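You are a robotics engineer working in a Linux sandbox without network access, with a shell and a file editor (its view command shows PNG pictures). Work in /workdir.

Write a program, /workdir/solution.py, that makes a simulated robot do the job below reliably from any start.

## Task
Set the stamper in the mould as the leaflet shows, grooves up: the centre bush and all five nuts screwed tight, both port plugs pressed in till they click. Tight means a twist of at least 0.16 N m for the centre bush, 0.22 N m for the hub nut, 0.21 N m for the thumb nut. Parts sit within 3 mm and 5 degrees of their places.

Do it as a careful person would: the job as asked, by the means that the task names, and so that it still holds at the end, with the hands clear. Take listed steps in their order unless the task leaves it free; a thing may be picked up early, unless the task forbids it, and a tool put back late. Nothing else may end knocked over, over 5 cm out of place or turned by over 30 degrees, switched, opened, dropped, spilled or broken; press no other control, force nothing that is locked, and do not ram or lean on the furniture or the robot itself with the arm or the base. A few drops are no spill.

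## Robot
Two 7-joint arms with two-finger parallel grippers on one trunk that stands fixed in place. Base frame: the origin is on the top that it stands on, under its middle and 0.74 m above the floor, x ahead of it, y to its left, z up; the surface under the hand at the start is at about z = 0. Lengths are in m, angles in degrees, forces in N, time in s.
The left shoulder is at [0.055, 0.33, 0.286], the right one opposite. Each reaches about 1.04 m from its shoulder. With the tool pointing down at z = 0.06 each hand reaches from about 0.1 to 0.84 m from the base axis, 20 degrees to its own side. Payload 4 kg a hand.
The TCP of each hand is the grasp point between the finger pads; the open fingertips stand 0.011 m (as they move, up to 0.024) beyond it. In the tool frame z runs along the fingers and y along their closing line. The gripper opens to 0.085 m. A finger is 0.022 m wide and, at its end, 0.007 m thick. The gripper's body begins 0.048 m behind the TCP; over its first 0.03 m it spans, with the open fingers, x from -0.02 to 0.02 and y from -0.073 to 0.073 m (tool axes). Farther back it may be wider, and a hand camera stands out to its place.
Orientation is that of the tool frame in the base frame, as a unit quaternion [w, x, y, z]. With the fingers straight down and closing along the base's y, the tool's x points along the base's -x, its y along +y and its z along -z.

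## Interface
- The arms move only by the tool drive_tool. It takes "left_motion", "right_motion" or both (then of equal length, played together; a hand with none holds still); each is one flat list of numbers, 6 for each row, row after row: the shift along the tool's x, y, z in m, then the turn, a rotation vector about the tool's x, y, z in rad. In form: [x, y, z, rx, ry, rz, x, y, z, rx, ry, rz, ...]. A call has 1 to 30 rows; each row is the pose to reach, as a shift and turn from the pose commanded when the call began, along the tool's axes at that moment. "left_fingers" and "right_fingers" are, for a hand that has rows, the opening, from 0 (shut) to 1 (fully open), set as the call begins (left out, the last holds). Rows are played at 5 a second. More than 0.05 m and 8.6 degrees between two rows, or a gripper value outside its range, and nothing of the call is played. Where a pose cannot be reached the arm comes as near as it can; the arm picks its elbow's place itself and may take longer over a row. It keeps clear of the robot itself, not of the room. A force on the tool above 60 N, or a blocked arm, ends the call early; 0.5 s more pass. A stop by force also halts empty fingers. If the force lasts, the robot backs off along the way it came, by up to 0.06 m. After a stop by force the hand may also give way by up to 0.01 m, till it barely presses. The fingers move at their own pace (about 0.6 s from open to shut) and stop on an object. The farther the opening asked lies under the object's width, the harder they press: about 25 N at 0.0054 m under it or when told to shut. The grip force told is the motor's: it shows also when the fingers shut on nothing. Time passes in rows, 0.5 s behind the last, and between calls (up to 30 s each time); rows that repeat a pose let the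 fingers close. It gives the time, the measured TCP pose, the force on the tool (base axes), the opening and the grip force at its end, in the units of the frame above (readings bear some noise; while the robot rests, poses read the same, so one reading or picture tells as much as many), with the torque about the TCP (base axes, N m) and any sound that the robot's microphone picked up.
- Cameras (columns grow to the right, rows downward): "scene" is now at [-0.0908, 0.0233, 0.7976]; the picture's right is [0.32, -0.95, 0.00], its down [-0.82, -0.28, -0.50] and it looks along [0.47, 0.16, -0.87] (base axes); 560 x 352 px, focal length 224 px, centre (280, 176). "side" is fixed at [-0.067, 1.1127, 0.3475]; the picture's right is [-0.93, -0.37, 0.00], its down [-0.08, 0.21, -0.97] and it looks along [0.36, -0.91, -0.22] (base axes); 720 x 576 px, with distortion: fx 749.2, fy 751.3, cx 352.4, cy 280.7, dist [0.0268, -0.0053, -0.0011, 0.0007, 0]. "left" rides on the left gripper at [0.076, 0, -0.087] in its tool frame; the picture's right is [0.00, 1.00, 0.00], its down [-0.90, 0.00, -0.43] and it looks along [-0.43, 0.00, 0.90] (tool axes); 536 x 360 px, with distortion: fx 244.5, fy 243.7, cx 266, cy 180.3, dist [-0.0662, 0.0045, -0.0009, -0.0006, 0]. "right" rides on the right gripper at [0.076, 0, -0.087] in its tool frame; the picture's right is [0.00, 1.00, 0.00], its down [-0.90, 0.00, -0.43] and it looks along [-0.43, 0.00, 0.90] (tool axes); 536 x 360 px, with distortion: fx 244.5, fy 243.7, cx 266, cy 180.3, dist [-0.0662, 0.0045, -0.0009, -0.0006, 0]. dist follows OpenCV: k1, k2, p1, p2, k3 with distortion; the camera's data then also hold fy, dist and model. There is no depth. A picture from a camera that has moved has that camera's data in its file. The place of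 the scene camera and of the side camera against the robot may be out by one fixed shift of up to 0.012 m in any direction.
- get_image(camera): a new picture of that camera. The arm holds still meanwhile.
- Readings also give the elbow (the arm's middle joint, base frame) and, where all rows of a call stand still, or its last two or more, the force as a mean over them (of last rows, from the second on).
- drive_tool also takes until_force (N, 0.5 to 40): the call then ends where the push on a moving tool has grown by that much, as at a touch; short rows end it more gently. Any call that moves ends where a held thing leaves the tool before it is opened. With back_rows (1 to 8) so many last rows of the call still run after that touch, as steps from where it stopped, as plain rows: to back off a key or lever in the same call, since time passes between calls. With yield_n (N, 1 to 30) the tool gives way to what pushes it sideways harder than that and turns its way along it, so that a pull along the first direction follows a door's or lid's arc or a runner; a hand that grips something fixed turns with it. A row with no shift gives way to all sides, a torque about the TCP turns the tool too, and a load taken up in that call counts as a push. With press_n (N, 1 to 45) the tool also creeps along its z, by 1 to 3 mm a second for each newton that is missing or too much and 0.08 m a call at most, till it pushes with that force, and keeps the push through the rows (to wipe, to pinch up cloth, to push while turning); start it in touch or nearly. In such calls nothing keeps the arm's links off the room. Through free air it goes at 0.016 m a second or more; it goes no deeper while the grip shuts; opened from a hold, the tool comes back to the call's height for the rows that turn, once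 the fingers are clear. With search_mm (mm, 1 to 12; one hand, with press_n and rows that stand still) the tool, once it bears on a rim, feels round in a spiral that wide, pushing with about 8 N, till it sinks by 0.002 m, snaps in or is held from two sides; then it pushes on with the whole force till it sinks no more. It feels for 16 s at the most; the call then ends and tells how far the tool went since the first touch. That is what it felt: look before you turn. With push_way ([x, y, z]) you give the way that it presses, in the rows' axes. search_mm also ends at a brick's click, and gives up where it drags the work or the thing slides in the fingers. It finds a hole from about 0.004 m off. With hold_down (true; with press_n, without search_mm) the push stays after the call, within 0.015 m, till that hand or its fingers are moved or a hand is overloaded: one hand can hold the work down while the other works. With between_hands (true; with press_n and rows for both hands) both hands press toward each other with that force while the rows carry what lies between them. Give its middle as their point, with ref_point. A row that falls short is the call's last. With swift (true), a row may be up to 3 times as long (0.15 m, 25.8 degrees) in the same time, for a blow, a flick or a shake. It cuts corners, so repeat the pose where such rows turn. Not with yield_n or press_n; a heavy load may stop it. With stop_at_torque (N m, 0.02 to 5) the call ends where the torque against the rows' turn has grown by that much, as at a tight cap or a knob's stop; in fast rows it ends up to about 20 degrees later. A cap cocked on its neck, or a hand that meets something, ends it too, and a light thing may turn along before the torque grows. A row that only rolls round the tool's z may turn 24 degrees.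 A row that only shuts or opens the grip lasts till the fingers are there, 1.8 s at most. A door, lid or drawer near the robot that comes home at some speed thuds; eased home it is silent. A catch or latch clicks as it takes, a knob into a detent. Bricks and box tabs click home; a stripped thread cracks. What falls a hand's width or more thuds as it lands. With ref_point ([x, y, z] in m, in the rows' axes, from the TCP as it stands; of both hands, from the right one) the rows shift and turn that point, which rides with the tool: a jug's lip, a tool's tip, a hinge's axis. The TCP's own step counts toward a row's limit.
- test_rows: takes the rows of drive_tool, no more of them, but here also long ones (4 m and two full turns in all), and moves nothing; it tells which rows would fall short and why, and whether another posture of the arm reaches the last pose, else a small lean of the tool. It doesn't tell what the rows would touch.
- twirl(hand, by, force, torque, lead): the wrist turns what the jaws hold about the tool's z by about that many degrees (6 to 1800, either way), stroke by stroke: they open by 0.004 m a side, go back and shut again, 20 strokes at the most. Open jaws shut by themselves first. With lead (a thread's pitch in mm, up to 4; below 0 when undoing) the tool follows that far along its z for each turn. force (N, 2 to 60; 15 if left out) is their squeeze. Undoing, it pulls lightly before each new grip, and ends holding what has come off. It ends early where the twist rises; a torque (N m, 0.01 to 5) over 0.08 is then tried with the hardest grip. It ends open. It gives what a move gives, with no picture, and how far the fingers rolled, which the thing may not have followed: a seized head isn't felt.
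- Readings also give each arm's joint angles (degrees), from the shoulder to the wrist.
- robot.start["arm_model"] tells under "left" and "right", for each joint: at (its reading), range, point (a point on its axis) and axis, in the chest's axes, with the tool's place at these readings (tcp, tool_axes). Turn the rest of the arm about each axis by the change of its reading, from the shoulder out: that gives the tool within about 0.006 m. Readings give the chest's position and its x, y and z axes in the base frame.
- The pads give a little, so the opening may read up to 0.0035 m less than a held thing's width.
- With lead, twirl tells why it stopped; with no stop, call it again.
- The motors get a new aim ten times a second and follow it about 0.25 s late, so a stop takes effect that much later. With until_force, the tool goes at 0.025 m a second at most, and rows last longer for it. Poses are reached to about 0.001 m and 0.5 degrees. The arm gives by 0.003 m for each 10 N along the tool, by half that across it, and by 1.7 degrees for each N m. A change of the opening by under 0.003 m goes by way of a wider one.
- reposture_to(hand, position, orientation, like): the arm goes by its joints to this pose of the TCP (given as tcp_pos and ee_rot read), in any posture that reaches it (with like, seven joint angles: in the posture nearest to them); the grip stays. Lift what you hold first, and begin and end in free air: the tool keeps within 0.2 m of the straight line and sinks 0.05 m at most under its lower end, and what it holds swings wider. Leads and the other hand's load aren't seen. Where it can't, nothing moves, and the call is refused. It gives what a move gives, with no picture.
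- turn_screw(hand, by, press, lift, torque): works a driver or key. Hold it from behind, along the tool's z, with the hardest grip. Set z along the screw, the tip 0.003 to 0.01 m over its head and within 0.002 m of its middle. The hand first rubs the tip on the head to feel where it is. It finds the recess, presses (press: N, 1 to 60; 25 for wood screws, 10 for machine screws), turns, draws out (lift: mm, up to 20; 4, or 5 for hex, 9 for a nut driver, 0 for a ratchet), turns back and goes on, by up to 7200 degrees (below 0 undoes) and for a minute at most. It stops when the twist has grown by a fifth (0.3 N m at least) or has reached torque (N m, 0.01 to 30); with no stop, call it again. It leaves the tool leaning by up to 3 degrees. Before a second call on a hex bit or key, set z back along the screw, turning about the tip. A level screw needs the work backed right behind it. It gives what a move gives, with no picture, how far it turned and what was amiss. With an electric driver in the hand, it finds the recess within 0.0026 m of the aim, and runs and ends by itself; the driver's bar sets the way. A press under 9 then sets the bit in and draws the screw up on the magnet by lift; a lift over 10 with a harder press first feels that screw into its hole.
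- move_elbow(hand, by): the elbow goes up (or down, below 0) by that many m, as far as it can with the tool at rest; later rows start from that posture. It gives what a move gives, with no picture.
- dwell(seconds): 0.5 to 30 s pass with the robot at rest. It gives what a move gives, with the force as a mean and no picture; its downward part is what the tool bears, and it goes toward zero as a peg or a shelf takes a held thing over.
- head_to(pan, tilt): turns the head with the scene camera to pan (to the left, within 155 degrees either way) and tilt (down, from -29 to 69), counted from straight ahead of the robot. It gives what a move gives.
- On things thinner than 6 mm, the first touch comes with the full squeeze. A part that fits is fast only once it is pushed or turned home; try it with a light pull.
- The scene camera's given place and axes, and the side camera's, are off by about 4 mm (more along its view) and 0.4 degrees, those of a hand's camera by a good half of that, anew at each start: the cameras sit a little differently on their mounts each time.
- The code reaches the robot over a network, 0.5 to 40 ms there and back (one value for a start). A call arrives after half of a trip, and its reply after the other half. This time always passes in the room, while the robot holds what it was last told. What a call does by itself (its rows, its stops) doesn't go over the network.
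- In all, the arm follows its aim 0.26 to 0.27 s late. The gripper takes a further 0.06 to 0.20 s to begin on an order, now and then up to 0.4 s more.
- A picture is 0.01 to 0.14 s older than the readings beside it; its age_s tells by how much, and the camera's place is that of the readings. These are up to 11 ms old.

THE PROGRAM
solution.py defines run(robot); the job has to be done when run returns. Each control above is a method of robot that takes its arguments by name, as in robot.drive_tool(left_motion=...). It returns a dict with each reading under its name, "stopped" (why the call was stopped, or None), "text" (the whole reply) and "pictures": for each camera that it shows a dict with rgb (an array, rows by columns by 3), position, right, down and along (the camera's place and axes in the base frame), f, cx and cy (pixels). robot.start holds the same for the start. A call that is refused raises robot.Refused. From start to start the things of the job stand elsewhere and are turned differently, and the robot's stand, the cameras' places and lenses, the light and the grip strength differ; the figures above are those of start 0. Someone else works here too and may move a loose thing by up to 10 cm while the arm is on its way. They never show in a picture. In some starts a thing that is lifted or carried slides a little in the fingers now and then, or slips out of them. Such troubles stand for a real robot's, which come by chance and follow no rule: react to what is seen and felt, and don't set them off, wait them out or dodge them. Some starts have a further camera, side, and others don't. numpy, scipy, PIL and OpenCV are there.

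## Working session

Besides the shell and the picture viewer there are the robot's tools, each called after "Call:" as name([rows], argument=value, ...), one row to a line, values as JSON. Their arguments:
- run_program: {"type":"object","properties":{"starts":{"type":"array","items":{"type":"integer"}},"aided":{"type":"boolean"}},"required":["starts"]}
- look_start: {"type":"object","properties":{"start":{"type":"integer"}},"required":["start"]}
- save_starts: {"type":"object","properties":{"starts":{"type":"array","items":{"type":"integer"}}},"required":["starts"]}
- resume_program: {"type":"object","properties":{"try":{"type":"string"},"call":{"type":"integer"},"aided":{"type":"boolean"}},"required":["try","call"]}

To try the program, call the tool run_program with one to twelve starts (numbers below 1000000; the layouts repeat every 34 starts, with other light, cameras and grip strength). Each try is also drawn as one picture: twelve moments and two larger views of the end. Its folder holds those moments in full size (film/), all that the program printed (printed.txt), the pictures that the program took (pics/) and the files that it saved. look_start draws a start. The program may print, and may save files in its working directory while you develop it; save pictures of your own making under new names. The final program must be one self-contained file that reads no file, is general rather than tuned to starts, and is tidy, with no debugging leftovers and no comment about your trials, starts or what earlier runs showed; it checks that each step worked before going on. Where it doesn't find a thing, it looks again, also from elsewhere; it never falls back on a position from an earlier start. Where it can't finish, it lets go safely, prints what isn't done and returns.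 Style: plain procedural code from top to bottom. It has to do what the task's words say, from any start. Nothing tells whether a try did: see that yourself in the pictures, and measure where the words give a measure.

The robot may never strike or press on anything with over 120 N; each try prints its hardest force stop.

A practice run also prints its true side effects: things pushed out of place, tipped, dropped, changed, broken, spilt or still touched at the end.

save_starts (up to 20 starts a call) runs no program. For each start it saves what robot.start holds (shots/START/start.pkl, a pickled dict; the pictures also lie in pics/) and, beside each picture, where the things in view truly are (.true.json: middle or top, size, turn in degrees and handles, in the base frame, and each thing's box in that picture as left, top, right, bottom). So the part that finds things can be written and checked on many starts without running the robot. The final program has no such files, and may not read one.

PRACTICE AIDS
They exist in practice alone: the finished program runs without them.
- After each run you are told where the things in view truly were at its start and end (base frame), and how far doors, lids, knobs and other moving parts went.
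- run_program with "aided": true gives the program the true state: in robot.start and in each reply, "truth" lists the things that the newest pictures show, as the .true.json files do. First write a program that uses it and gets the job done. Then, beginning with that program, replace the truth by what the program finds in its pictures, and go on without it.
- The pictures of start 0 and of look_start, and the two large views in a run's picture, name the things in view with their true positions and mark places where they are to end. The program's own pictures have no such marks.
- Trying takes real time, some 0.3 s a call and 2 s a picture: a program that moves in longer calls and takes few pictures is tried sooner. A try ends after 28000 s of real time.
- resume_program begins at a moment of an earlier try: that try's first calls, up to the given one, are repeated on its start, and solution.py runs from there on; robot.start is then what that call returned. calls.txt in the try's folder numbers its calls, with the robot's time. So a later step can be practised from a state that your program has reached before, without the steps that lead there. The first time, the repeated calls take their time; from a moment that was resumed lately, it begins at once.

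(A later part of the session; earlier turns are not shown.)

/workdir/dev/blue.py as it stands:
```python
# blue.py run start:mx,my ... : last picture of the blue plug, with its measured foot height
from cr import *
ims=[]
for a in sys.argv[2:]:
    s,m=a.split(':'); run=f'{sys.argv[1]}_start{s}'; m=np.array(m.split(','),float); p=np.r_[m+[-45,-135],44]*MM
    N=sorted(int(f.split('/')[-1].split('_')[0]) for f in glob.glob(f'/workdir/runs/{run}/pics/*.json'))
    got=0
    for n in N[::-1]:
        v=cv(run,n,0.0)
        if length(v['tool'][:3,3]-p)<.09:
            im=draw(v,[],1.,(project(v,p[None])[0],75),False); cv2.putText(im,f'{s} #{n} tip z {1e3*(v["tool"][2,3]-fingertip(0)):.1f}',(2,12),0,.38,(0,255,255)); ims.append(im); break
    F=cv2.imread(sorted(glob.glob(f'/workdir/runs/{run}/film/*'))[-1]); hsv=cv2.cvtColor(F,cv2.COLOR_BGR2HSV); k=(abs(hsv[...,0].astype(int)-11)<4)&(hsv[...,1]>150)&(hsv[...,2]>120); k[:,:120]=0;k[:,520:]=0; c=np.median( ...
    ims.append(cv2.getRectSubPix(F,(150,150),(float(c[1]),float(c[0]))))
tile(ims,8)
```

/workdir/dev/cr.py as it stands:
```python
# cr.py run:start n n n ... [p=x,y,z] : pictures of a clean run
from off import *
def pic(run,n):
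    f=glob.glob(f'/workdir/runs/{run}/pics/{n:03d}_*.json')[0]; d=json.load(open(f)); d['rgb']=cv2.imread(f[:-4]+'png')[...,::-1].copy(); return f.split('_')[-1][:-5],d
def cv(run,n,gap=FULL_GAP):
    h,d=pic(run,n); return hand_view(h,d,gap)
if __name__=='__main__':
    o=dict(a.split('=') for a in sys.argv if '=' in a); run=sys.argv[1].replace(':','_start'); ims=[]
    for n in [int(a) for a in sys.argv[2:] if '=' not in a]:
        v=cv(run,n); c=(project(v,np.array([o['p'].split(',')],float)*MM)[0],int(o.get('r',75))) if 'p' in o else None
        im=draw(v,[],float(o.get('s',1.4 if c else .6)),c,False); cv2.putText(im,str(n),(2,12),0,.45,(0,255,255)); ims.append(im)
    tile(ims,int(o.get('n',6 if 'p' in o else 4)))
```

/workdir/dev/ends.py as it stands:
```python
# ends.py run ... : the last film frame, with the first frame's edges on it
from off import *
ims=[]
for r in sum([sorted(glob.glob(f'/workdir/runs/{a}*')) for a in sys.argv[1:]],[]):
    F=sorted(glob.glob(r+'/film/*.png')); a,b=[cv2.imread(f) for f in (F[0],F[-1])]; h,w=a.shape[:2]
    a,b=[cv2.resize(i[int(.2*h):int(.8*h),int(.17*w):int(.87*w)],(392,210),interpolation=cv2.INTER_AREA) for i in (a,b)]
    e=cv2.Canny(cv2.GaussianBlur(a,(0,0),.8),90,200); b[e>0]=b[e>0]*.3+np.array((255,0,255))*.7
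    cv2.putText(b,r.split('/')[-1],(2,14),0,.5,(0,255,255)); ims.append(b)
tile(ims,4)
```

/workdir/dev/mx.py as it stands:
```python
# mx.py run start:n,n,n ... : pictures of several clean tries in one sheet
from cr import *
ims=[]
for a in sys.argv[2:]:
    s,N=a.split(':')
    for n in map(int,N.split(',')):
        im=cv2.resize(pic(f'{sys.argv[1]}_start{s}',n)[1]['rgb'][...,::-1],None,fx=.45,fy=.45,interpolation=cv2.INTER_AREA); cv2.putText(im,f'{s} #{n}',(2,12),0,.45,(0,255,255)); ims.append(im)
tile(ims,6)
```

Call:
run_program(starts=[164,165,166,167,168,169,170,171,172,173])

```text
start 164: the program ran to its end; ended at 1797 s after 600 calls; force stops 0; side effects: none; picture: runs/039_start164/film.png
truly, at the start (base frame, m): guide pillar middle [0.222, 0.359, 0.053], turned 91.0 degrees; guide pillar middle [0.223, 0.299, 0.053], turned 91.0 degrees; nickel stamper middle [0.403, 0.269, 0.051], turned 65.0 degrees; centre pin middle [0.224, 0.239, 0.042], turned 91.0 degrees; clamp ring middle [0.456, -0.405, 0.031], turned -88.0 degrees; spacer sleeve middle [0.173, 0.308, 0.042], turned 91.0 degrees; spacer sleeve middle [0.174, 0.258, 0.042], turned 91.0 degrees; spacer sleeve middle [0.175, 0.208, 0.042], turned 91.0 degrees; spacer sleeve middle [0.175, 0.158, 0.042], turned 91.0 degrees; centre bush middle [0.227, 0.169, 0.053], turned 91.0 degrees; hub nut middle [0.292, -0.411, 0.033], turned 166.0 degrees; thumb nut middle [0.231, -0.299, 0.034], turned 93.0 degrees; thumb nut middle [0.234, -0.349, 0.034], turned 93.0 degrees; thumb nut middle [0.237, -0.399, 0.034], turned 93.0 degrees; thumb nut middle [0.24, -0.449, 0.034], turned 93.0 degrees; red port plug middle [0.17, -0.335, 0.017], turned -4.0 degrees
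truly, at the end (base frame, m): guide pillar middle [0.444, 0.065, 0.055], turned 65.0 degrees; guide pillar middle [0.445, -0.205, 0.055], turned 35.0 degrees; nickel stamper middle [0.359, -0.07, 0.065], turned 25.0 degrees; centre pin middle [0.359, -0.07, 0.066], turned 70.0 degrees; clamp ring middle [0.359, -0.07, 0.065], turned 0.0 degrees; spacer sleeve middle [0.277, 0.012, 0.044], turned 51.0 degrees; spacer sleeve middle [0.441, -0.152, 0.044], turned 41.0 degrees; spacer sleeve middle [0.277, -0.152, 0.044], turned 11.0 degrees; spacer sleeve middle [0.441, 0.012, 0.044], turned 32.0 degrees; centre bush middle [0.359, -0.07, 0.055], turned 87.0 degrees; hub nut middle [0.359, -0.07, 0.078], turned 169.0 degrees; thumb nut middle [0.441, 0.012, 0.079], turned 97.0 degrees; thumb nut middle [0.277, -0.152, 0.079], turned 64.0 degrees; thumb nut middle [0.441, -0.152, 0.079], turned 86.0 degrees; thumb nut middle [0.277, 0.012, 0.079], turned 149.0 degrees; red port plug middle [0.314, 0.065, 0.031], turned -85.0 degrees
The stamper is set.

start 165: the program ran to its end; ended at 1734 s after 565 calls; force stops 0; side effects: none; picture: runs/039_start165/film.png
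truly, at the start (base frame, m): guide pillar middle [0.277, 0.622, 0.053], turned 56.0 degrees; guide pillar middle [0.243, 0.573, 0.053], turned 56.0 degrees; nickel stamper middle [0.456, 0.557, 0.051], turned 92.0 degrees; centre pin middle [0.209, 0.523, 0.042], turned 56.0 degrees; clamp ring middle [0.445, -0.058, 0.031], turned -95.0 degrees; spacer sleeve middle [0.207, 0.609, 0.042], turned 56.0 degrees; spacer sleeve middle [0.179, 0.568, 0.042], turned 56.0 degrees; spacer sleeve middle [0.151, 0.527, 0.042], turned 56.0 degrees; spacer sleeve middle [0.123, 0.486, 0.042], turned 56.0 degrees; centre bush middle [0.198, 0.481, 0.053], turned 149.0 degrees; hub nut middle [0.288, 0.005, 0.033], turned -13.0 degrees; thumb nut middle [0.227, 0.022, 0.034], turned 91.0 degrees; thumb nut middle [0.228, -0.028, 0.034], turned 91.0 degrees; thumb nut middle [0.23, -0.078, 0.034], turned 91.0 degrees; thumb nut middle [0.231, -0.128, 0.034], turned 91.0 degrees; red port plug middle [0.135, -0.062, 0.017], turned -59.0 degrees
truly, at the end (base frame, m): guide pillar middle [0.444, 0.365, 0.055], turned 27.0 degrees; guide pillar middle [0.444, 0.095, 0.055], turned -36.0 degrees; nickel stamper middle [0.359, 0.23, 0.065], turned 42.0 degrees; centre pin middle [0.359, 0.23, 0.066], turned -7.0 degrees; clamp ring middle [0.36, 0.23, 0.065], turned -90.0 degrees; spacer sleeve middle [0.277, 0.312, 0.044], turned -74.0 degrees; spacer sleeve middle [0.44, 0.148, 0.044], turned -53.0 degrees; spacer sleeve middle [0.277, 0.148, 0.044], turned -15.0 degrees; spacer sleeve middle [0.442, 0.312, 0.044], turned 46.0 degrees; centre bush middle [0.359, 0.23, 0.055], turned 86.0 degrees; hub nut middle [0.359, 0.23, 0.078], turned -2.0 degrees; thumb nut middle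 [0.441, 0.312, 0.079], turned 125.0 degrees; thumb nut middle [0.277, 0.148, 0.079], turned 121.0 degrees; thumb nut middle [0.441, 0.148, 0.079], turned 117.0 degrees; thumb nut middle [0.277, 0.312, 0.079], turned 135.0 degrees; red port plug middle [0.314, 0.365, 0.031], turned 42.0 degrees
The stamper is set.

start 166: the program ran to its end; ended at 2069 s after 803 calls; force stops 0; side effects: none; picture: runs/039_start166/film.png
truly, at the start (base frame, m): guide pillar middle [0.266, 0.297, 0.053], turned 98.0 degrees; guide pillar middle [0.274, 0.237, 0.053], turned 98.0 degrees; nickel stamper middle [0.449, 0.211, 0.051], turned 91.0 degrees; centre pin middle [0.282, 0.178, 0.042], turned 98.0 degrees; clamp ring middle [0.449, -0.445, 0.031], turned -90.0 degrees; spacer sleeve middle [0.223, 0.24, 0.042], turned 98.0 degrees; spacer sleeve middle [0.23, 0.191, 0.042], turned 98.0 degrees; spacer sleeve middle [0.237, 0.141, 0.042], turned 98.0 degrees; spacer sleeve middle [0.244, 0.092, 0.042], turned 98.0 degrees; centre bush middle [0.294, 0.109, 0.053], turned 98.0 degrees; hub nut middle [0.298, -0.384, 0.033], turned 88.0 degrees; thumb nut middle [0.248, -0.332, 0.034], turned 88.0 degrees; thumb nut middle [0.246, -0.382, 0.034], turned 88.0 degrees; thumb nut middle [0.243, -0.432, 0.034], turned 88.0 degrees; thumb nut middle [0.241, -0.482, 0.034], turned 88.0 degrees; red port plug middle [0.17, -0.532, 0.017], turned 44.0 degrees
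truly, at the end (base frame, m): guide pillar middle [0.444, 0.016, 0.055], turned 68.0 degrees; guide pillar middle [0.444, -0.254, 0.055], turned 78.0 degrees; nickel stamper middle [0.359, -0.119, 0.065], turned 101.0 degrees; centre pin middle [0.359, -0.12, 0.066], turned 67.0 degrees; clamp ring middle [0.359, -0.119, 0.065], turned 0.0 degrees; spacer sleeve middle [0.277, -0.038, 0.044], turned 48.0 degrees; spacer sleeve middle [0.441, -0.201, 0.044], turned -171.0 degrees; spacer sleeve middle [0.277, -0.202, 0.044], turned 62.0 degrees; spacer sleeve middle [0.441, -0.037, 0.044], turned 65.0 degrees; centre bush middle [0.359, -0.12, 0.055], turned 63.0 degrees; hub nut middle [0.359, -0.12, 0.078], turned 93.0 degrees; thumb nut middle [0.441, -0.038, 0.079], turned 69.0 degrees; thumb nut middle [0.277, -0.202, 0.079], turned 93.0 degrees; thumb nut middle [0.441, -0.202, 0.079], turned 99.0 degrees; thumb nut middle [0.277, -0.038, 0.079], turned 128.0 degrees; red port plug middle [0.314, 0.015, 0.031], turned 165.0 degrees
The stamper is set.

start 167: the program ran to its end; ended at 1785 s after 603 calls; force stops 0; side effects: none; picture: runs/039_start167/film.png
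truly, at the start (base frame, m): guide pillar middle [0.247, 0.087, 0.053], turned 69.0 degrees; guide pillar middle [0.226, 0.03, 0.053], turned 69.0 degrees; nickel stamper middle [0.422, -0.023, 0.051], turned 89.0 degrees; centre pin middle [0.205, -0.026, 0.042], turned 69.0 degrees; clamp ring middle [0.471, -0.619, 0.031], turned -94.0 degrees; spacer sleeve middle [0.183, 0.057, 0.042], turned 69.0 degrees; spacer sleeve middle [0.165, 0.011, 0.042], turned 69.0 degrees; spacer sleeve middle [0.147, -0.036, 0.042], turned 69.0 degrees; spacer sleeve middle [0.13, -0.083, 0.042], turned 69.0 degrees; centre bush middle [0.187, -0.112, 0.053], turned -22.0 degrees; hub nut middle [0.289, -0.54, 0.033], turned 86.0 degrees; thumb nut middle [0.241, -0.486, 0.034], turned 86.0 degrees; thumb nut middle [0.237, -0.536, 0.034], turned 86.0 degrees; thumb nut middle [0.234, -0.586, 0.034], turned 86.0 degrees; thumb nut middle [0.23, -0.636, 0.034], turned 86.0 degrees; red port plug middle [0.146, -0.598, 0.017], turned -180.0 degrees
truly, at the end (base frame, m): guide pillar middle [0.444, -0.134, 0.055], turned 30.0 degrees; guide pillar middle [0.444, -0.404, 0.055], turned -21.0 degrees; nickel stamper middle [0.358, -0.27, 0.065], turned 57.0 degrees; centre pin middle [0.359, -0.27, 0.066], turned 19.0 degrees; clamp ring middle [0.359, -0.27, 0.065], turned 0.0 degrees; spacer sleeve middle [0.277, -0.188, 0.044], turned 28.0 degrees; spacer sleeve middle [0.44, -0.352, 0.044], turned 0.0 degrees; spacer sleeve middle [0.277, -0.352, 0.044], turned 109.0 degrees; spacer sleeve middle [0.441, -0.188, 0.044], turned 18.0 degrees; centre bush middle [0.359, -0.27, 0.055], turned -71.0 degrees; hub nut middle [0.359, -0.27, 0.078], turned 115.0 degrees; thumb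 nut middle [0.441, -0.188, 0.079], turned 116.0 degrees; thumb nut middle [0.277, -0.352, 0.079], turned 110.0 degrees; thumb nut middle [0.441, -0.352, 0.079], turned 107.0 degrees; thumb nut middle [0.277, -0.188, 0.079], turned 91.0 degrees; red port plug middle [0.314, -0.135, 0.031], turned 171.0 degrees
The stamper is set.

start 168: the program ran to its end; ended at 1743 s after 595 calls; force stops 0; side effects: none; picture: runs/039_start168/film.png
truly, at the start (base frame, m): guide pillar middle [0.228, 0.491, 0.053], turned 84.0 degrees; guide pillar middle [0.221, 0.431, 0.053], turned 84.0 degrees; nickel stamper middle [0.395, 0.343, 0.051], turned 91.0 degrees; centre pin middle [0.215, 0.371, 0.042], turned 84.0 degrees; clamp ring middle [0.376, -0.311, 0.031], turned -87.0 degrees; spacer sleeve middle [0.173, 0.446, 0.042], turned 84.0 degrees; spacer sleeve middle [0.167, 0.397, 0.042], turned 84.0 degrees; spacer sleeve middle [0.162, 0.347, 0.042], turned 84.0 degrees; spacer sleeve middle [0.157, 0.297, 0.042], turned 84.0 degrees; centre bush middle [0.209, 0.301, 0.053], turned 84.0 degrees; hub nut middle [0.211, -0.221, 0.033], turned 93.0 degrees; thumb nut middle [0.16, -0.183, 0.034], turned 88.0 degrees; thumb nut middle [0.158, -0.233, 0.034], turned 88.0 degrees; thumb nut middle [0.156, -0.283, 0.034], turned 88.0 degrees; thumb nut middle [0.155, -0.333, 0.034], turned 88.0 degrees; red port plug middle [0.172, -0.447, 0.017], turned 175.0 degrees
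truly, at the end (base frame, m): guide pillar middle [0.394, 0.165, 0.055], turned 14.0 degrees; guide pillar middle [0.394, -0.105, 0.055], turned 5.0 degrees; nickel stamper middle [0.309, 0.031, 0.065], turned 81.0 degrees; centre pin middle [0.309, 0.03, 0.066], turned 49.0 degrees; clamp ring middle [0.309, 0.029, 0.065], turned -90.0 degrees; spacer sleeve middle [0.227, 0.112, 0.044], turned -37.0 degrees; spacer sleeve middle [0.39, -0.052, 0.044], turned 85.0 degrees; spacer sleeve middle [0.227, -0.051, 0.044], turned 105.0 degrees; spacer sleeve middle [0.391, 0.113, 0.044], turned 109.0 degrees; centre bush middle [0.309, 0.03, 0.055], turned 68.0 degrees; hub nut middle [0.309, 0.03, 0.078], turned 60.0 degrees; thumb nut middle [0.391, 0.112, 0.079], turned 90.0 degrees; thumb nut middle [0.227, -0.052, 0.079], turned 90.0 degrees; thumb nut middle [0.391, -0.052, 0.079], turned 81.0 degrees; thumb nut middle [0.227, 0.112, 0.079], turned 72.0 degrees; red port plug middle [0.264, 0.165, 0.031], turned -65.0 degrees
The stamper is set.

start 169: the program ran to its end; ended at 1796 s after 601 calls; force stops 0; side effects: none; picture: runs/039_start169/film.png
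truly, at the start (base frame, m): guide pillar middle [0.212, 0.203, 0.053], turned 82.0 degrees; guide pillar middle [0.203, 0.144, 0.053], turned 82.0 degrees; nickel stamper middle [0.397, 0.187, 0.051], turned 117.0 degrees; centre pin middle [0.195, 0.084, 0.042], turned 82.0 degrees; clamp ring middle [0.442, -0.484, 0.031], turned -91.0 degrees; spacer sleeve middle [0.155, 0.16, 0.042], turned 82.0 degrees; spacer sleeve middle [0.148, 0.111, 0.042], turned 82.0 degrees; spacer sleeve middle [0.141, 0.061, 0.042], turned 82.0 degrees; spacer sleeve middle [0.135, 0.012, 0.042], turned 82.0 degrees; centre bush middle [0.187, 0.015, 0.053], turned 82.0 degrees; hub nut middle [0.255, -0.436, 0.033], turned -11.0 degrees; thumb nut middle [0.205, -0.406, 0.034], turned 90.0 degrees; thumb nut middle [0.205, -0.456, 0.034], turned 90.0 degrees; thumb nut middle [0.205, -0.506, 0.034], turned 90.0 degrees; thumb nut middle [0.205, -0.556, 0.034], turned 90.0 degrees; red port plug middle [0.359, -0.621, 0.017], turned 77.0 degrees
truly, at the end (base frame, m): guide pillar middle [0.444, -0.034, 0.055], turned 42.0 degrees; guide pillar middle [0.445, -0.305, 0.055], turned -7.0 degrees; nickel stamper middle [0.36, -0.17, 0.065], turned 77.0 degrees; centre pin middle [0.359, -0.169, 0.066], turned 84.0 degrees; clamp ring middle [0.359, -0.17, 0.065], turned 0.0 degrees; spacer sleeve middle [0.277, -0.088, 0.044], turned 73.0 degrees; spacer sleeve middle [0.442, -0.252, 0.044], turned 12.0 degrees; spacer sleeve middle [0.277, -0.251, 0.044], turned 82.0 degrees; spacer sleeve middle [0.442, -0.088, 0.044], turned 108.0 degrees; centre bush middle [0.359, -0.17, 0.055], turned 95.0 degrees; hub nut middle [0.359, -0.17, 0.078], turned -32.0 degrees; thumb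 nut middle [0.441, -0.088, 0.079], turned 102.0 degrees; thumb nut middle [0.277, -0.252, 0.079], turned 76.0 degrees; thumb nut middle [0.441, -0.252, 0.079], turned 122.0 degrees; thumb nut middle [0.277, -0.088, 0.079], turned 178.0 degrees; red port plug middle [0.314, -0.035, 0.031], turned -123.0 degrees
The stamper is set.

start 170: the program ran to its end; ended at 1792 s after 582 calls; force stops 0; side effects: none; picture: runs/039_start170/film.png
truly, at the start (base frame, m): guide pillar middle [0.234, 0.635, 0.053], turned 78.0 degrees; guide pillar middle [0.221, 0.577, 0.053], turned 78.0 degrees; nickel stamper middle [0.434, 0.537, 0.051], turned 85.0 degrees; centre pin middle [0.209, 0.518, 0.042], turned 78.0 degrees; clamp ring middle [0.446, -0.091, 0.031], turned -90.0 degrees; spacer sleeve middle [0.175, 0.597, 0.042], turned 78.0 degrees; spacer sleeve middle [0.164, 0.548, 0.042], turned 78.0 degrees; spacer sleeve middle [0.153, 0.499, 0.042], turned 78.0 degrees; spacer sleeve middle [0.142, 0.451, 0.042], turned 78.0 degrees; centre bush middle [0.189, 0.428, 0.053], turned 146.0 degrees; hub nut middle [0.296, -0.081, 0.033], turned -120.0 degrees; thumb nut middle [0.241, -0.005, 0.034], turned 91.0 degrees; thumb nut middle [0.241, -0.055, 0.034], turned 91.0 degrees; thumb nut middle [0.242, -0.105, 0.034], turned 91.0 degrees; thumb nut middle [0.242, -0.155, 0.034], turned 91.0 degrees; red port plug middle [0.326, -0.235, 0.028], turned 32.0 degrees
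truly, at the end (base frame, m): guide pillar middle [0.444, 0.366, 0.055], turned 37.0 degrees; guide pillar middle [0.444, 0.096, 0.055], turned -22.0 degrees; nickel stamper middle [0.359, 0.23, 0.065], turned 25.0 degrees; centre pin middle [0.359, 0.23, 0.066], turned 6.0 degrees; clamp ring middle [0.359, 0.23, 0.065], turned -90.0 degrees; spacer sleeve middle [0.277, 0.313, 0.044], turned 57.0 degrees; spacer sleeve middle [0.441, 0.148, 0.044], turned -15.0 degrees; spacer sleeve middle [0.277, 0.149, 0.044], turned 61.0 degrees; spacer sleeve middle [0.441, 0.313, 0.044], turned 88.0 degrees; centre bush middle [0.359, 0.23, 0.055], turned 104.0 degrees; hub nut middle [0.359, 0.23, 0.078], turned -129.0 degrees; thumb nut middle [0.441, 0.312, 0.079], turned 164.0 degrees; thumb nut middle [0.277, 0.148, 0.079], turned 91.0 degrees; thumb nut middle [0.441, 0.148, 0.079], turned 78.0 degrees; thumb nut middle [0.277, 0.312, 0.079], turned 133.0 degrees; red port plug middle [0.314, 0.365, 0.031], turned -77.0 degrees
The stamper is set.

start 171: the program ran to its end; ended at 1844 s after 598 calls; force stops 0; side effects: none; picture: runs/039_start171/film.png
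truly, at the start (base frame, m): guide pillar middle [0.259, 0.482, 0.053], turned 81.0 degrees; guide pillar middle [0.249, 0.423, 0.053], turned 81.0 degrees; nickel stamper middle [0.421, 0.343, 0.051], turned 87.0 degrees; centre pin middle [0.239, 0.364, 0.042], turned 81.0 degrees; clamp ring middle [0.433, -0.243, 0.031], turned -90.0 degrees; spacer sleeve middle [0.201, 0.441, 0.042], turned 81.0 degrees; spacer sleeve middle [0.193, 0.391, 0.042], turned 81.0 degrees; spacer sleeve middle [0.185, 0.342, 0.042], turned 81.0 degrees; spacer sleeve middle [0.177, 0.293, 0.042], turned 81.0 degrees; centre bush middle [0.236, 0.283, 0.053], turned -11.0 degrees; hub nut middle [0.233, -0.234, 0.033], turned 85.0 degrees; thumb nut middle [0.186, -0.18, 0.034], turned 85.0 degrees; thumb nut middle [0.181, -0.23, 0.034], turned 85.0 degrees; thumb nut middle [0.177, -0.279, 0.034], turned 85.0 degrees; thumb nut middle [0.173, -0.329, 0.034], turned 85.0 degrees; red port plug middle [0.414, -0.421, 0.017], turned -57.0 degrees
truly, at the end (base frame, m): guide pillar middle [0.445, 0.165, 0.055], turned 11.0 degrees; guide pillar middle [0.444, -0.105, 0.055], turned 18.0 degrees; nickel stamper middle [0.36, 0.03, 0.065], turned 77.0 degrees; centre pin middle [0.359, 0.03, 0.066], turned 32.0 degrees; clamp ring middle [0.36, 0.029, 0.065], turned -90.0 degrees; spacer sleeve middle [0.277, 0.112, 0.044], turned 20.0 degrees; spacer sleeve middle [0.442, -0.052, 0.044], turned -21.0 degrees; spacer sleeve middle [0.277, -0.052, 0.044], turned 99.0 degrees; spacer sleeve middle [0.441, 0.112, 0.044], turned -18.0 degrees; centre bush middle [0.359, 0.03, 0.055], turned -29.0 degrees; hub nut middle [0.359, 0.03, 0.078], turned 120.0 degrees; thumb nut middle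 [0.441, 0.112, 0.079], turned 141.0 degrees; thumb nut middle [0.277, -0.052, 0.079], turned 139.0 degrees; thumb nut middle [0.441, -0.052, 0.079], turned 69.0 degrees; thumb nut middle [0.277, 0.112, 0.079], turned 91.0 degrees; red port plug middle [0.314, 0.165, 0.031], turned 23.0 degrees
The stamper is set.

start 172: the program ran to its end; ended at 1773 s after 593 calls; force stops 0; side effects: none; picture: runs/039_start172/film.png
truly, at the start (base frame, m): guide pillar middle [0.202, 0.264, 0.053], turned 112.0 degrees; guide pillar middle [0.224, 0.208, 0.053], turned 112.0 degrees; nickel stamper middle [0.484, 0.18, 0.051], turned 86.0 degrees; centre pin middle [0.246, 0.152, 0.042], turned 112.0 degrees; clamp ring middle [0.476, -0.513, 0.031], turned -89.0 degrees; spacer sleeve middle [0.173, 0.199, 0.042], turned 112.0 degrees; spacer sleeve middle [0.192, 0.152, 0.042], turned 112.0 degrees; spacer sleeve middle [0.21, 0.106, 0.042], turned 112.0 degrees; spacer sleeve middle [0.229, 0.059, 0.042], turned 112.0 degrees; centre bush middle [0.273, 0.088, 0.053], turned 112.0 degrees; hub nut middle [0.292, -0.436, 0.033], turned 91.0 degrees; thumb nut middle [0.239, -0.387, 0.034], turned 91.0 degrees; thumb nut middle [0.24, -0.437, 0.034], turned 91.0 degrees; thumb nut middle [0.241, -0.487, 0.034], turned 91.0 degrees; thumb nut middle [0.242, -0.537, 0.034], turned 91.0 degrees; red port plug middle [0.414, -0.345, 0.017], turned -42.0 degrees
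truly, at the end (base frame, m): guide pillar middle [0.444, -0.034, 0.055], turned 75.0 degrees; guide pillar middle [0.444, -0.304, 0.055], turned 63.0 degrees; nickel stamper middle [0.359, -0.17, 0.065], turned 56.0 degrees; centre pin middle [0.359, -0.17, 0.066], turned 78.0 degrees; clamp ring middle [0.36, -0.17, 0.065], turned -90.0 degrees; spacer sleeve middle [0.277, -0.088, 0.044], turned 67.0 degrees; spacer sleeve middle [0.441, -0.252, 0.044], turned 12.0 degrees; spacer sleeve middle [0.277, -0.252, 0.044], turned 61.0 degrees; spacer sleeve middle [0.441, -0.088, 0.044], turned 81.0 degrees; centre bush middle [0.359, -0.17, 0.055], turned 74.0 degrees; hub nut middle [0.359, -0.17, 0.078], turned 98.0 degrees; thumb nut middle [0.441, -0.088, 0.079], turned 91.0 degrees; thumb nut middle [0.277, -0.252, 0.079], turned 88.0 degrees; thumb nut middle [0.441, -0.252, 0.079], turned -160.0 degrees; thumb nut middle [0.277, -0.088, 0.079], turned 137.0 degrees; red port plug middle [0.314, -0.035, 0.031], turned -30.0 degrees
The stamper is set.

start 173: the program ran to its end; ended at 1695 s after 549 calls; force stops 0; side effects: none; picture: runs/039_start173/film.png
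truly, at the start (base frame, m): guide pillar middle [0.302, 0.169, 0.053], turned 90.0 degrees; guide pillar middle [0.302, 0.109, 0.053], turned 90.0 degrees; nickel stamper middle [0.45, 0.049, 0.051], turned 91.0 degrees; centre pin middle [0.302, 0.049, 0.042], turned 90.0 degrees; clamp ring middle [0.424, -0.608, 0.031], turned -81.0 degrees; spacer sleeve middle [0.252, 0.119, 0.042], turned 90.0 degrees; spacer sleeve middle [0.252, 0.069, 0.042], turned 90.0 degrees; spacer sleeve middle [0.252, 0.019, 0.042], turned 90.0 degrees; spacer sleeve middle [0.251, -0.031, 0.042], turned 90.0 degrees; centre bush middle [0.303, -0.021, 0.053], turned 90.0 degrees; hub nut middle [0.212, -0.561, 0.033], turned 104.0 degrees; thumb nut middle [0.149, -0.525, 0.034], turned 104.0 degrees; thumb nut middle [0.161, -0.574, 0.034], turned 104.0 degrees; thumb nut middle [0.174, -0.622, 0.034], turned 104.0 degrees; thumb nut middle [0.186, -0.671, 0.034], turned 104.0 degrees; red port plug middle [0.121, -0.715, 0.011], turned -88.0 degrees
truly, at the end (base frame, m): guide pillar middle [0.444, -0.135, 0.055], turned 59.0 degrees; guide pillar middle [0.444, -0.405, 0.055], turned -1.0 degrees; nickel stamper middle [0.359, -0.271, 0.065], turned 61.0 degrees; centre pin middle [0.359, -0.27, 0.066], turned 34.0 degrees; clamp ring middle [0.36, -0.27, 0.065], turned -90.0 degrees; spacer sleeve middle [0.277, -0.188, 0.044], turned 39.0 degrees; spacer sleeve middle [0.441, -0.352, 0.044], turned -19.0 degrees; spacer sleeve middle [0.278, -0.352, 0.044], turned 62.0 degrees; spacer sleeve middle [0.441, -0.187, 0.044], turned 51.0 degrees; centre bush middle [0.359, -0.27, 0.055], turned 52.0 degrees; hub nut middle [0.359, -0.27, 0.078], turned 97.0 degrees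; thumb nut middle [0.441, -0.188, 0.079], turned 140.0 degrees; thumb nut middle [0.277, -0.352, 0.079], turned 148.0 degrees; thumb nut middle [0.441, -0.352, 0.079], turned 146.0 degrees; thumb nut middle [0.277, -0.188, 0.079], turned 160.0 degrees; red port plug middle [0.314, -0.135, 0.031], turned -85.0 degrees
The stamper is set.
```

```bash
cd /workdir/dev; python3 ends.py 039; cp /tmp/m.png /tmp/ends039.png; L="164:359,-70 165:359,230 166:359,-120 167:359,-270 168:309,30 169:359,-170 170:359,230 171:359,30 172:359,-170 173:359,-270"; python3 blue.py 039 $L 2>&1 | tail; cp /tmp/m.png /tmp/blue039.png; cd ..; for a in $L; do m=${a##*:}; dev/Q 039:${a%%:*} ${m%%,*} ${m##*,}; done
```

```text
039:164 112(227,165)x3 123M(359,-72)x5 157(401,269)x2 164M(360,-70)x2 173(293,-409)x2 181M(355,-69)x6 215(226,236)x1 232M(359,-71)x1 237(175,158)x2 244M(440,10)x2 253(176,206)x2 260M(274,-155)x2 268(-13,-744)x1 275(176,258)x2 283M(441,-154)x2 292(172,308)x2 301M(278,12)x2 310(531,-328)x2 318M(281,6)x2 326(-14,744)x1 329M(282,7)x1 336(230,-299)x3 346M(440,11)x6 383(234,-348)x2 390M(277,-151)x6 425(237,-396)x2 432M(440,-151)x6 467(237,-443)x2 474M(274,11)x6 509(-14,-743)x1 515(222,359)x4 527M(443,64)x3 539(218,295)x3 550M(441,-206)x3 563(190,-328)x2 569(196,-383)x1 572(-13,745)x1 578(201,-326)x4 592M(315,61)x4 610(187,-388)x6 632M(317,-212)x4
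039:165 98(203,484)x2 106M(361,228)x6 142(456,557)x2 150M(361,229)x2 158(287,5)x2 166M(358,230)x5 197(209,523)x1 215M(360,229)x1 219(122,488)x2 226M(446,315)x2 235(152,531)x3 245M(278,149)x3 257(181,570)x2 266M(440,146)x2 274(208,613)x2 283M(277,312)x2 291(526,11)x2 298M(436,308)x2 307(228,22)x2 314M(442,312)x6 350(230,-26)x2 357M(277,150)x7 396(231,-77)x2 403M(442,148)x6 438(231,-129)x2 446M(279,311)x2 454(-16,-741)x1 463M(277,313)x4 485(-13,744)x1 491(276,622)x2 498M(444,364)x2 508(239,579)x2 516M(443,95)x4 532(132,-59)x3 542(180,-33)x1 545(137,-62)x2 553M(314,367)x4 572M(271,62)x7 596M(313,94)x4
039:166 110(296,109)x3 121M(361,-121)x7 147M(286,-96)x1 150M(446,-110)x1 153M(321,37)x2 159M(244,37)x1 162M(305,-212)x1 165(216,-205)x1 168(-14,-743)x1 175(553,-245)x2 181(601,-175)x1 184(420,-376)x2 190(261,124)x1 194(544,4)x1 197(420,145)x1 201(294,110)x6 221M(359,-120)x5 253(451,211)x2 261M(360,-119)x2 269(300,-384)x2 277M(361,-117)x5 308(282,178)x1 325M(360,-120)x1 329(244,92)x2 337M(442,-38)x2 345(238,142)x2 352M(277,-201)x2 361(231,192)x2 368(303,132)x2 376(234,96)x2 382(228,208)x10 418M(451,-216)x4 431(224,240)x2 439M(278,-38)x3 450(527,-370)x2 458M(282,-43)x2 467(-12,743)x1 473(250,-331)x3 483M(442,-38)x6 519(247,-380)x2 526(262,-322)x1 531M(224,-255)x1 534(258,-318)x1 537(366,-352)x1 540M(278,-215)x1 543(247,-354)x3 556(-12,745)x1 562(248,-353)x3 572M(277,-201)x6 607(246,-428)x7 635M(444,-201)x6 670(242,-481)x8 698M(280,-36)x7 736(265,297)x2 743M(444,15)x3 755(271,241)x2 763M(445,-252)x3 776(167,-530)x6 796M(315,17)x5 817(307,-598)x7 841M(316,-254)x4
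039:167 94(186,-111)x2 102M(359,-269)x6 139(422,-19)x2 147M(359,-270)x2 155(291,-539)x2 163M(359,-268)x5 194(204,-24)x1 212M(359,-269)x1 216(131,-79)x2 223M(442,-185)x2 232(153,-36)x2 239M(279,-349)x2 248(168,14)x2 256M(441,-354)x2 265(187,61)x2 272M(277,-188)x2 280(387,-690)x2 289M(437,-347)x3 299(244,-489)x2 307M(445,-187)x6 343(241,-537)x2 350M(280,-352)x2 358(-12,745)x1 368M(277,-351)x4 395(235,-585)x2 402M(441,-349)x6 437(230,-633)x2 445M(276,-188)x6 480(246,89)x2 487M(444,-134)x2 497(222,34)x2 505M(443,-401)x2 516(148,-591)x7 538(89,-666)x1 541(179,-507)x5 558(358,212)x5 577(-12,745)x1 582(367,209)x2 590M(322,-119)x4 608(-16,-743)x1 613(281,-767)x5 631M(312,-404)x4
039:168 104(208,302)x3 116M(307,30)x6 152(395,343)x2 160M(307,30)x3 170(211,-219)x2 178M(311,34)x6 213(215,371)x1 230M(310,31)x1 254(159,299)x2 261M(394,114)x2 270(162,348)x2 277M(228,-50)x2 288(167,396)x2 296M(392,-53)x2 308(170,451)x2 316M(229,110)x3 328(450,-229)x2 335M(383,109)x2 344(160,-183)x2 351M(390,113)x6 387(158,-234)x2 394M(225,-51)x6 430(160,-282)x2 437M(392,-50)x6 477(157,-331)x2 484M(230,113)x8 525(228,492)x2 532M(394,166)x2 542(226,434)x2 550M(395,-108)x2 561(201,-419)x2 567(-13,-743)x1 573(183,-465)x3 584M(266,170)x5 605(104,-166)x6 627M(263,-103)x3
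039:169 111(188,15)x3 123M(360,-171)x5 156(397,187)x2 164M(360,-170)x2 172(255,-432)x2 180M(358,-167)x5 210(195,84)x1 227M(360,-171)x1 231(137,12)x2 239M(443,-87)x2 247(141,62)x2 255M(279,-251)x2 263(148,109)x2 272M(442,-250)x2 280(157,158)x2 288M(280,-90)x2 295(-15,-744)x1 300(365,-555)x2 309M(435,-246)x3 319(-13,742)x1 322M(437,-248)x1 329(206,-405)x3 339M(440,-85)x6 375(206,-452)x2 382M(276,-248)x6 420(205,-506)x2 427M(442,-248)x6 463(205,-554)x2 471M(277,-86)x7 509(211,203)x2 516M(446,-34)x3 528(200,147)x2 536M(444,-306)x2 547(361,-614)x6 569(483,45)x8 601M(318,-20)x3 617(162,-425)x2 623(191,-387)x1 626(151,-418)x2 633M(318,-310)x4
039:170 103(190,429)x2 111M(360,230)x5 144(432,539)x2 152M(358,230)x2 160(297,-81)x2 168M(360,231)x6 201(206,519)x1 219M(359,231)x1 223(145,453)x2 230M(445,317)x2 239(154,504)x2 246M(280,151)x2 255(164,551)x2 263M(442,147)x2 272(175,596)x2 279M(278,312)x2 287(522,-15)x2 295M(435,308)x2 303(241,-3)x2 312M(442,312)x6 348(241,-56)x2 355M(277,149)x6 391(241,-105)x2 398M(441,148)x7 435(243,-155)x2 443M(277,313)x3 453(-14,-743)x1 462M(276,312)x4 484(-12,743)x1 490(235,636)x2 497M(444,366)x2 507(219,580)x2 515M(445,96)x3 529(325,-233)x3 539(377,-244)x2 547(520,-220)x3 560(-13,-746)x1 565(518,-227)x3 581M(327,377)x3 597(158,9)x2 603(174,-44)x1 606(163,9)x2 613M(314,92)x3
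039:171 115(235,286)x3 127M(361,30)x7 165(418,341)x2 173M(359,29)x2 184(233,-234)x2 191M(357,30)x5 223(241,362)x1 240M(360,30)x1 245(182,291)x2 253M(438,106)x2 262(-12,-745)x1 268(182,342)x2 276M(279,-52)x3 287(193,389)x2 296M(441,-52)x2 304(-13,745)x1 309(205,441)x2 317M(280,109)x3 328(513,-167)x2 335M(437,107)x3 346(187,-181)x2 354M(441,113)x6 390(182,-230)x2 397M(276,-51)x6 433(178,-280)x2 440M(440,-51)x6 475(176,-331)x2 483M(277,114)x6 518(255,482)x2 525M(445,166)x2 535(250,425)x2 543M(449,-107)x2 555(563,410)x1 562M(447,-111)x2 570(-13,-743)x1 575(411,-420)x6 597M(314,164)x4 615(311,-449)x5 633M(314,-105)x3
039:172 96(273,89)x2 104M(358,-171)x5 137(484,181)x2 146M(358,-170)x2 154(292,-437)x2 162M(359,-170)x5 193(242,152)x1 211M(359,-169)x1 215(228,60)x2 222M(440,-87)x2 231(210,109)x2 238M(278,-250)x2 246(191,153)x2 255M(440,-251)x2 263(172,200)x2 271M(277,-88)x2 279(398,-590)x2 289(511,-534)x1 292(475,-471)x1 296(437,-534)x1 299(405,-436)x2 307M(281,-91)x2 315(-15,743)x1 321(236,-384)x3 332M(440,-86)x6 367(239,-434)x2 374M(274,-249)x6 408(-14,-744)x1 414(242,-486)x2 421(393,-372)x4 434(309,-356)x1 437M(400,-266)x1 440(410,-398)x5 457M(439,-251)x6 492(241,-537)x2 500M(277,-88)x6 535(200,264)x2 543M(442,-37)x3 555(218,207)x2 564M(447,-303)x3 576M(408,-343)x5 593M(312,-31)x3 609(177,-495)x5 626M(314,-308)x3
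039:173 90(303,-21)x2 98M(361,-268)x5 132(450,49)x2 140M(361,-269)x2 148(213,-561)x2 156M(360,-270)x5 187(302,48)x1 205M(359,-269)x1 209(251,-31)x2 216M(443,-188)x2 225(251,22)x2 232M(279,-349)x2 241(254,69)x2 249M(441,-351)x2 258(251,120)x2 265M(278,-188)x2 274(488,-519)x2 281M(437,-192)x2 289(152,-526)x2 298M(443,-187)x7 337(163,-576)x2 344M(279,-353)x2 353(-13,745)x1 362M(276,-351)x4 389(173,-621)x2 396M(440,-351)x6 431(187,-671)x2 440M(276,-187)x8 481(303,171)x2 488M(443,-136)x2 498(300,113)x2 506M(446,-404)x2 517(123,-706)x7 543M(324,-123)x3 559(206,-409)x2 566(223,-366)x1 569(190,-405)x2 576M(316,-410)x4
```

View /tmp/ends039.png

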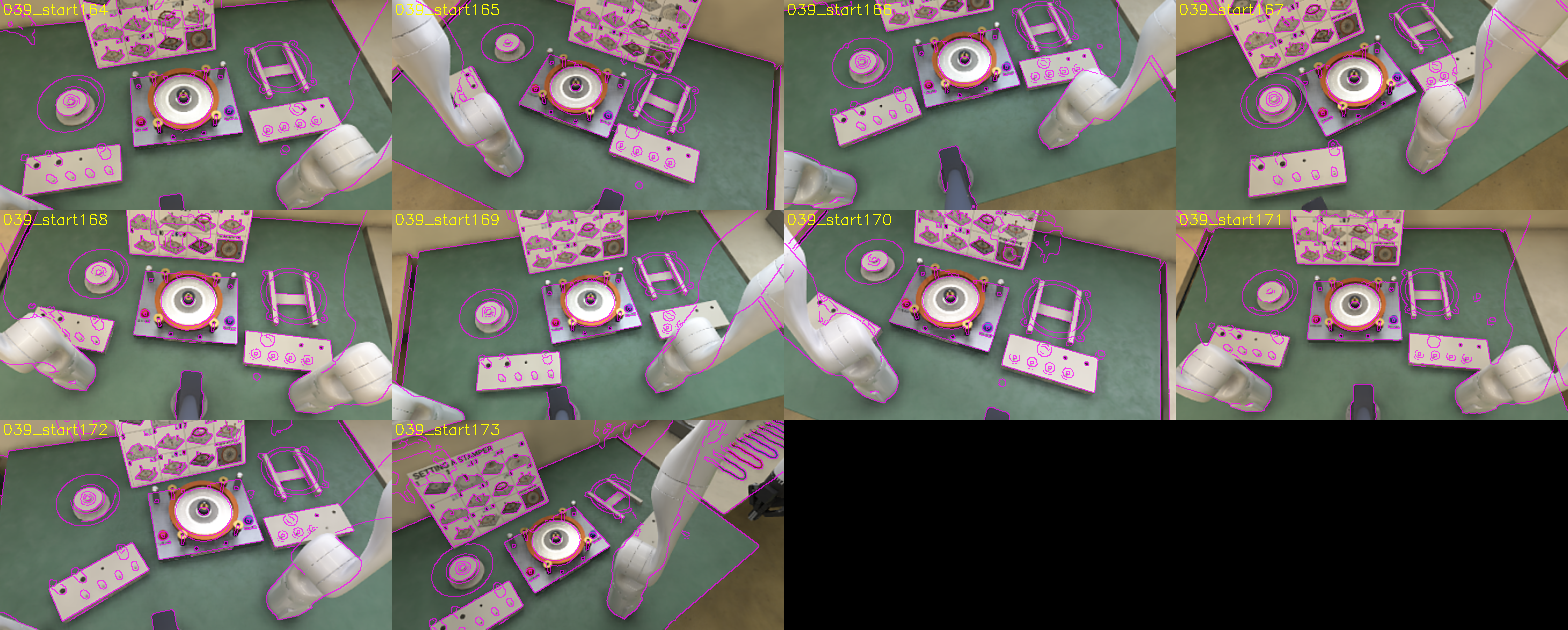

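View /tmp/blue039.png

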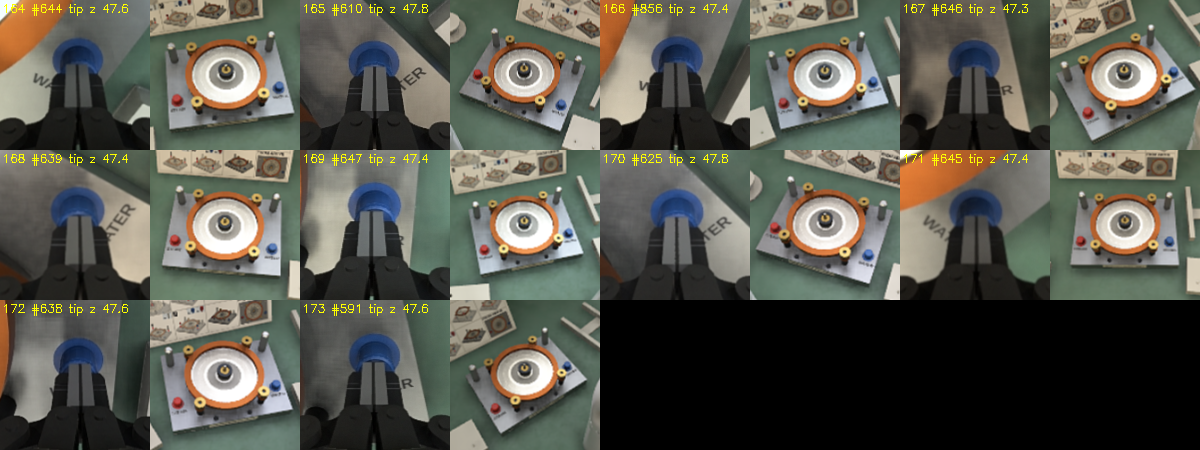

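```bash
cd /workdir; dev/P 039:166 108 150; dev/P 039:166 359 430; dev/P 039:166 517 545; dev/P 039:166 605 636;  dev/P 039:166 668 699; echo; dev/P 039:171 533 569; echo; dev/P 039:172 277 308; dev/P 039:172 412 458; echo; dev/P 039:167 514 590; echo; dev/P 039:164 513 562; sed -n '110,150p' runs/039_start166/calls.txt | tr '\n' ';'
```

```text
110l(296,109,129) 115l(296,110,112) 118l(296,110,165) 121l(361,-121,140) 127l(360,-120,134) 129l(361,-120,133) 132l(360,-120,131) 136l(361,-120,131) 140l(361,-121,131) 144l(358,-121,203) 147l(286,-96,180) 150l(446,-110,196)
361r(231,192,106) 365r(231,191,92) 368r(303,132,100) 373r(300,129,171) 376r(234,96,147) 379r(249,78,165) 382r(228,208,171) 385r(204,177,159) 389r(241,190,105) 392r(244,196,105) 395r(245,195,172) 399r(257,185,142) 402r(256,185,172) 405r(250,175,94) 409r(251,173,83) 413r(250,173,174) 418r(451,-216,141) 421r(451,-217,141) 425r(452,-219,63) 428r(452,-220,108)
519l(247,-380,91) 523l(245,-380,83) 526l(262,-322,100) 531l(224,-255,155) 534l(258,-318,176) 537l(366,-352,163) 540l(278,-215,230) 543l(247,-354,107)
607l(246,-428,91) 611l(245,-428,85) 616l(245,-405,103) 619l(248,-420,106) 625r(266,-437,103) 628r(245,-433,91) 632r(245,-433,85) 635r(444,-201,127)
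670r(242,-481,91) 674r(242,-482,82) 679r(241,-481,108) 682r(241,-483,108) 684r(241,-483,108) 687r(233,-490,106) 690r(244,-483,92) 694r(244,-483,85) 698r(280,-36,130)

535l(250,425,148) 539l(251,425,109) 543l(449,-107,148) 547l(446,-108,81) 555l(563,410,122) 562l(447,-111,81) 567l(450,-108,146)

279r(398,-590,88) 283r(401,-590,75) 289r(511,-534,186) 292r(475,-471,186) 296r(437,-534,186) 299r(405,-436,88) 303r(405,-435,81) 307r(281,-91,131)
414r(242,-486,94) 418r(241,-488,86) 421r(393,-372,115) 426r(386,-372,172) 429r(388,-373,174) 431r(389,-371,174) 434r(309,-356,191) 437r(400,-266,230) 440r(410,-398,81) 443r(411,-397,82) 447r(412,-398,82) 450r(411,-398,66) 454r(411,-398,57) 457r(439,-251,128)

516r(148,-591,88) 519r(148,-592,93) 522r(144,-597,87) 525r(143,-597,88) 529r(148,-598,88) 532r(153,-591,165) 535r(147,-590,165) 538r(89,-666,159) 541r(179,-507,84) 544r(196,-494,81) 547r(158,-515,80) 550r(168,-521,72) 554r(167,-521,60) 558r(358,212,49) 565r(335,211,82) 568r(339,210,80) 570r(339,210,81) 574r(341,201,80) 577l(-12,745,264) 582l(367,209,75) 586l(364,213,57) 590l(322,-119,92)

515r(222,359,143) 520r(221,358,108) 522r(220,357,182) 524r(220,357,183) 527r(443,64,147) 531r(444,66,80) 536r(442,69,146) 539r(218,295,151) 543r(219,298,111) 546r(221,298,156) 550r(441,-206,150) 555r(443,-204,82) 560r(439,-200,148)
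110 183.9 s test_rows;111 185.0 s drive_tool;112 185.1 s get_image;113 185.2 s test_rows;114 189.1 s drive_tool;115 189.2 s get_image;116 189.3 s test_rows;117 193.1 s drive_tool;118 196.8 s drive_tool;119 196.8 s get_image;120 197.1 s test_rows;121 199.2 s drive_tool;122 199.3 s get_image;123 199.4 s test_rows;124 201.8 s drive_tool;125 201.8 s get_image;126 201.9 s test_rows;127 203.8 s drive_tool;128 203.9 s get_image;129 204.0 s test_rows;130 207.4 s drive_tool;131 207.4 s get_image;132 210.9 s reposture_to;133 211.0 s get_image;134 211.0 s test_rows;135 213.0 s drive_tool;136 213.0 s get_image;137 213.1 s test_rows;138 215.3 s drive_tool;139 215.3 s get_image;140 215.4 s test_rows;141 218.2 s drive_tool;142 218.2 s get_image;143 219.0 s drive_tool;144 221.9 s reposture_to;145 221.9 s get_image;146 222.0 s test_rows;147 226.4 s drive_tool;148 230.7 s drive_tool;149 230.7 s test_rows;150 236.1 s drive_tool;
```

```bash
cd /workdir/dev; python3 mx.py 039 166:110,115,118,121,127,132,140,144,201,365,368,373,389,418,523,526,531,611,616,674,679 171:543,547,555,562 172:283,289,418,421,426
```

```text
(no output)
```

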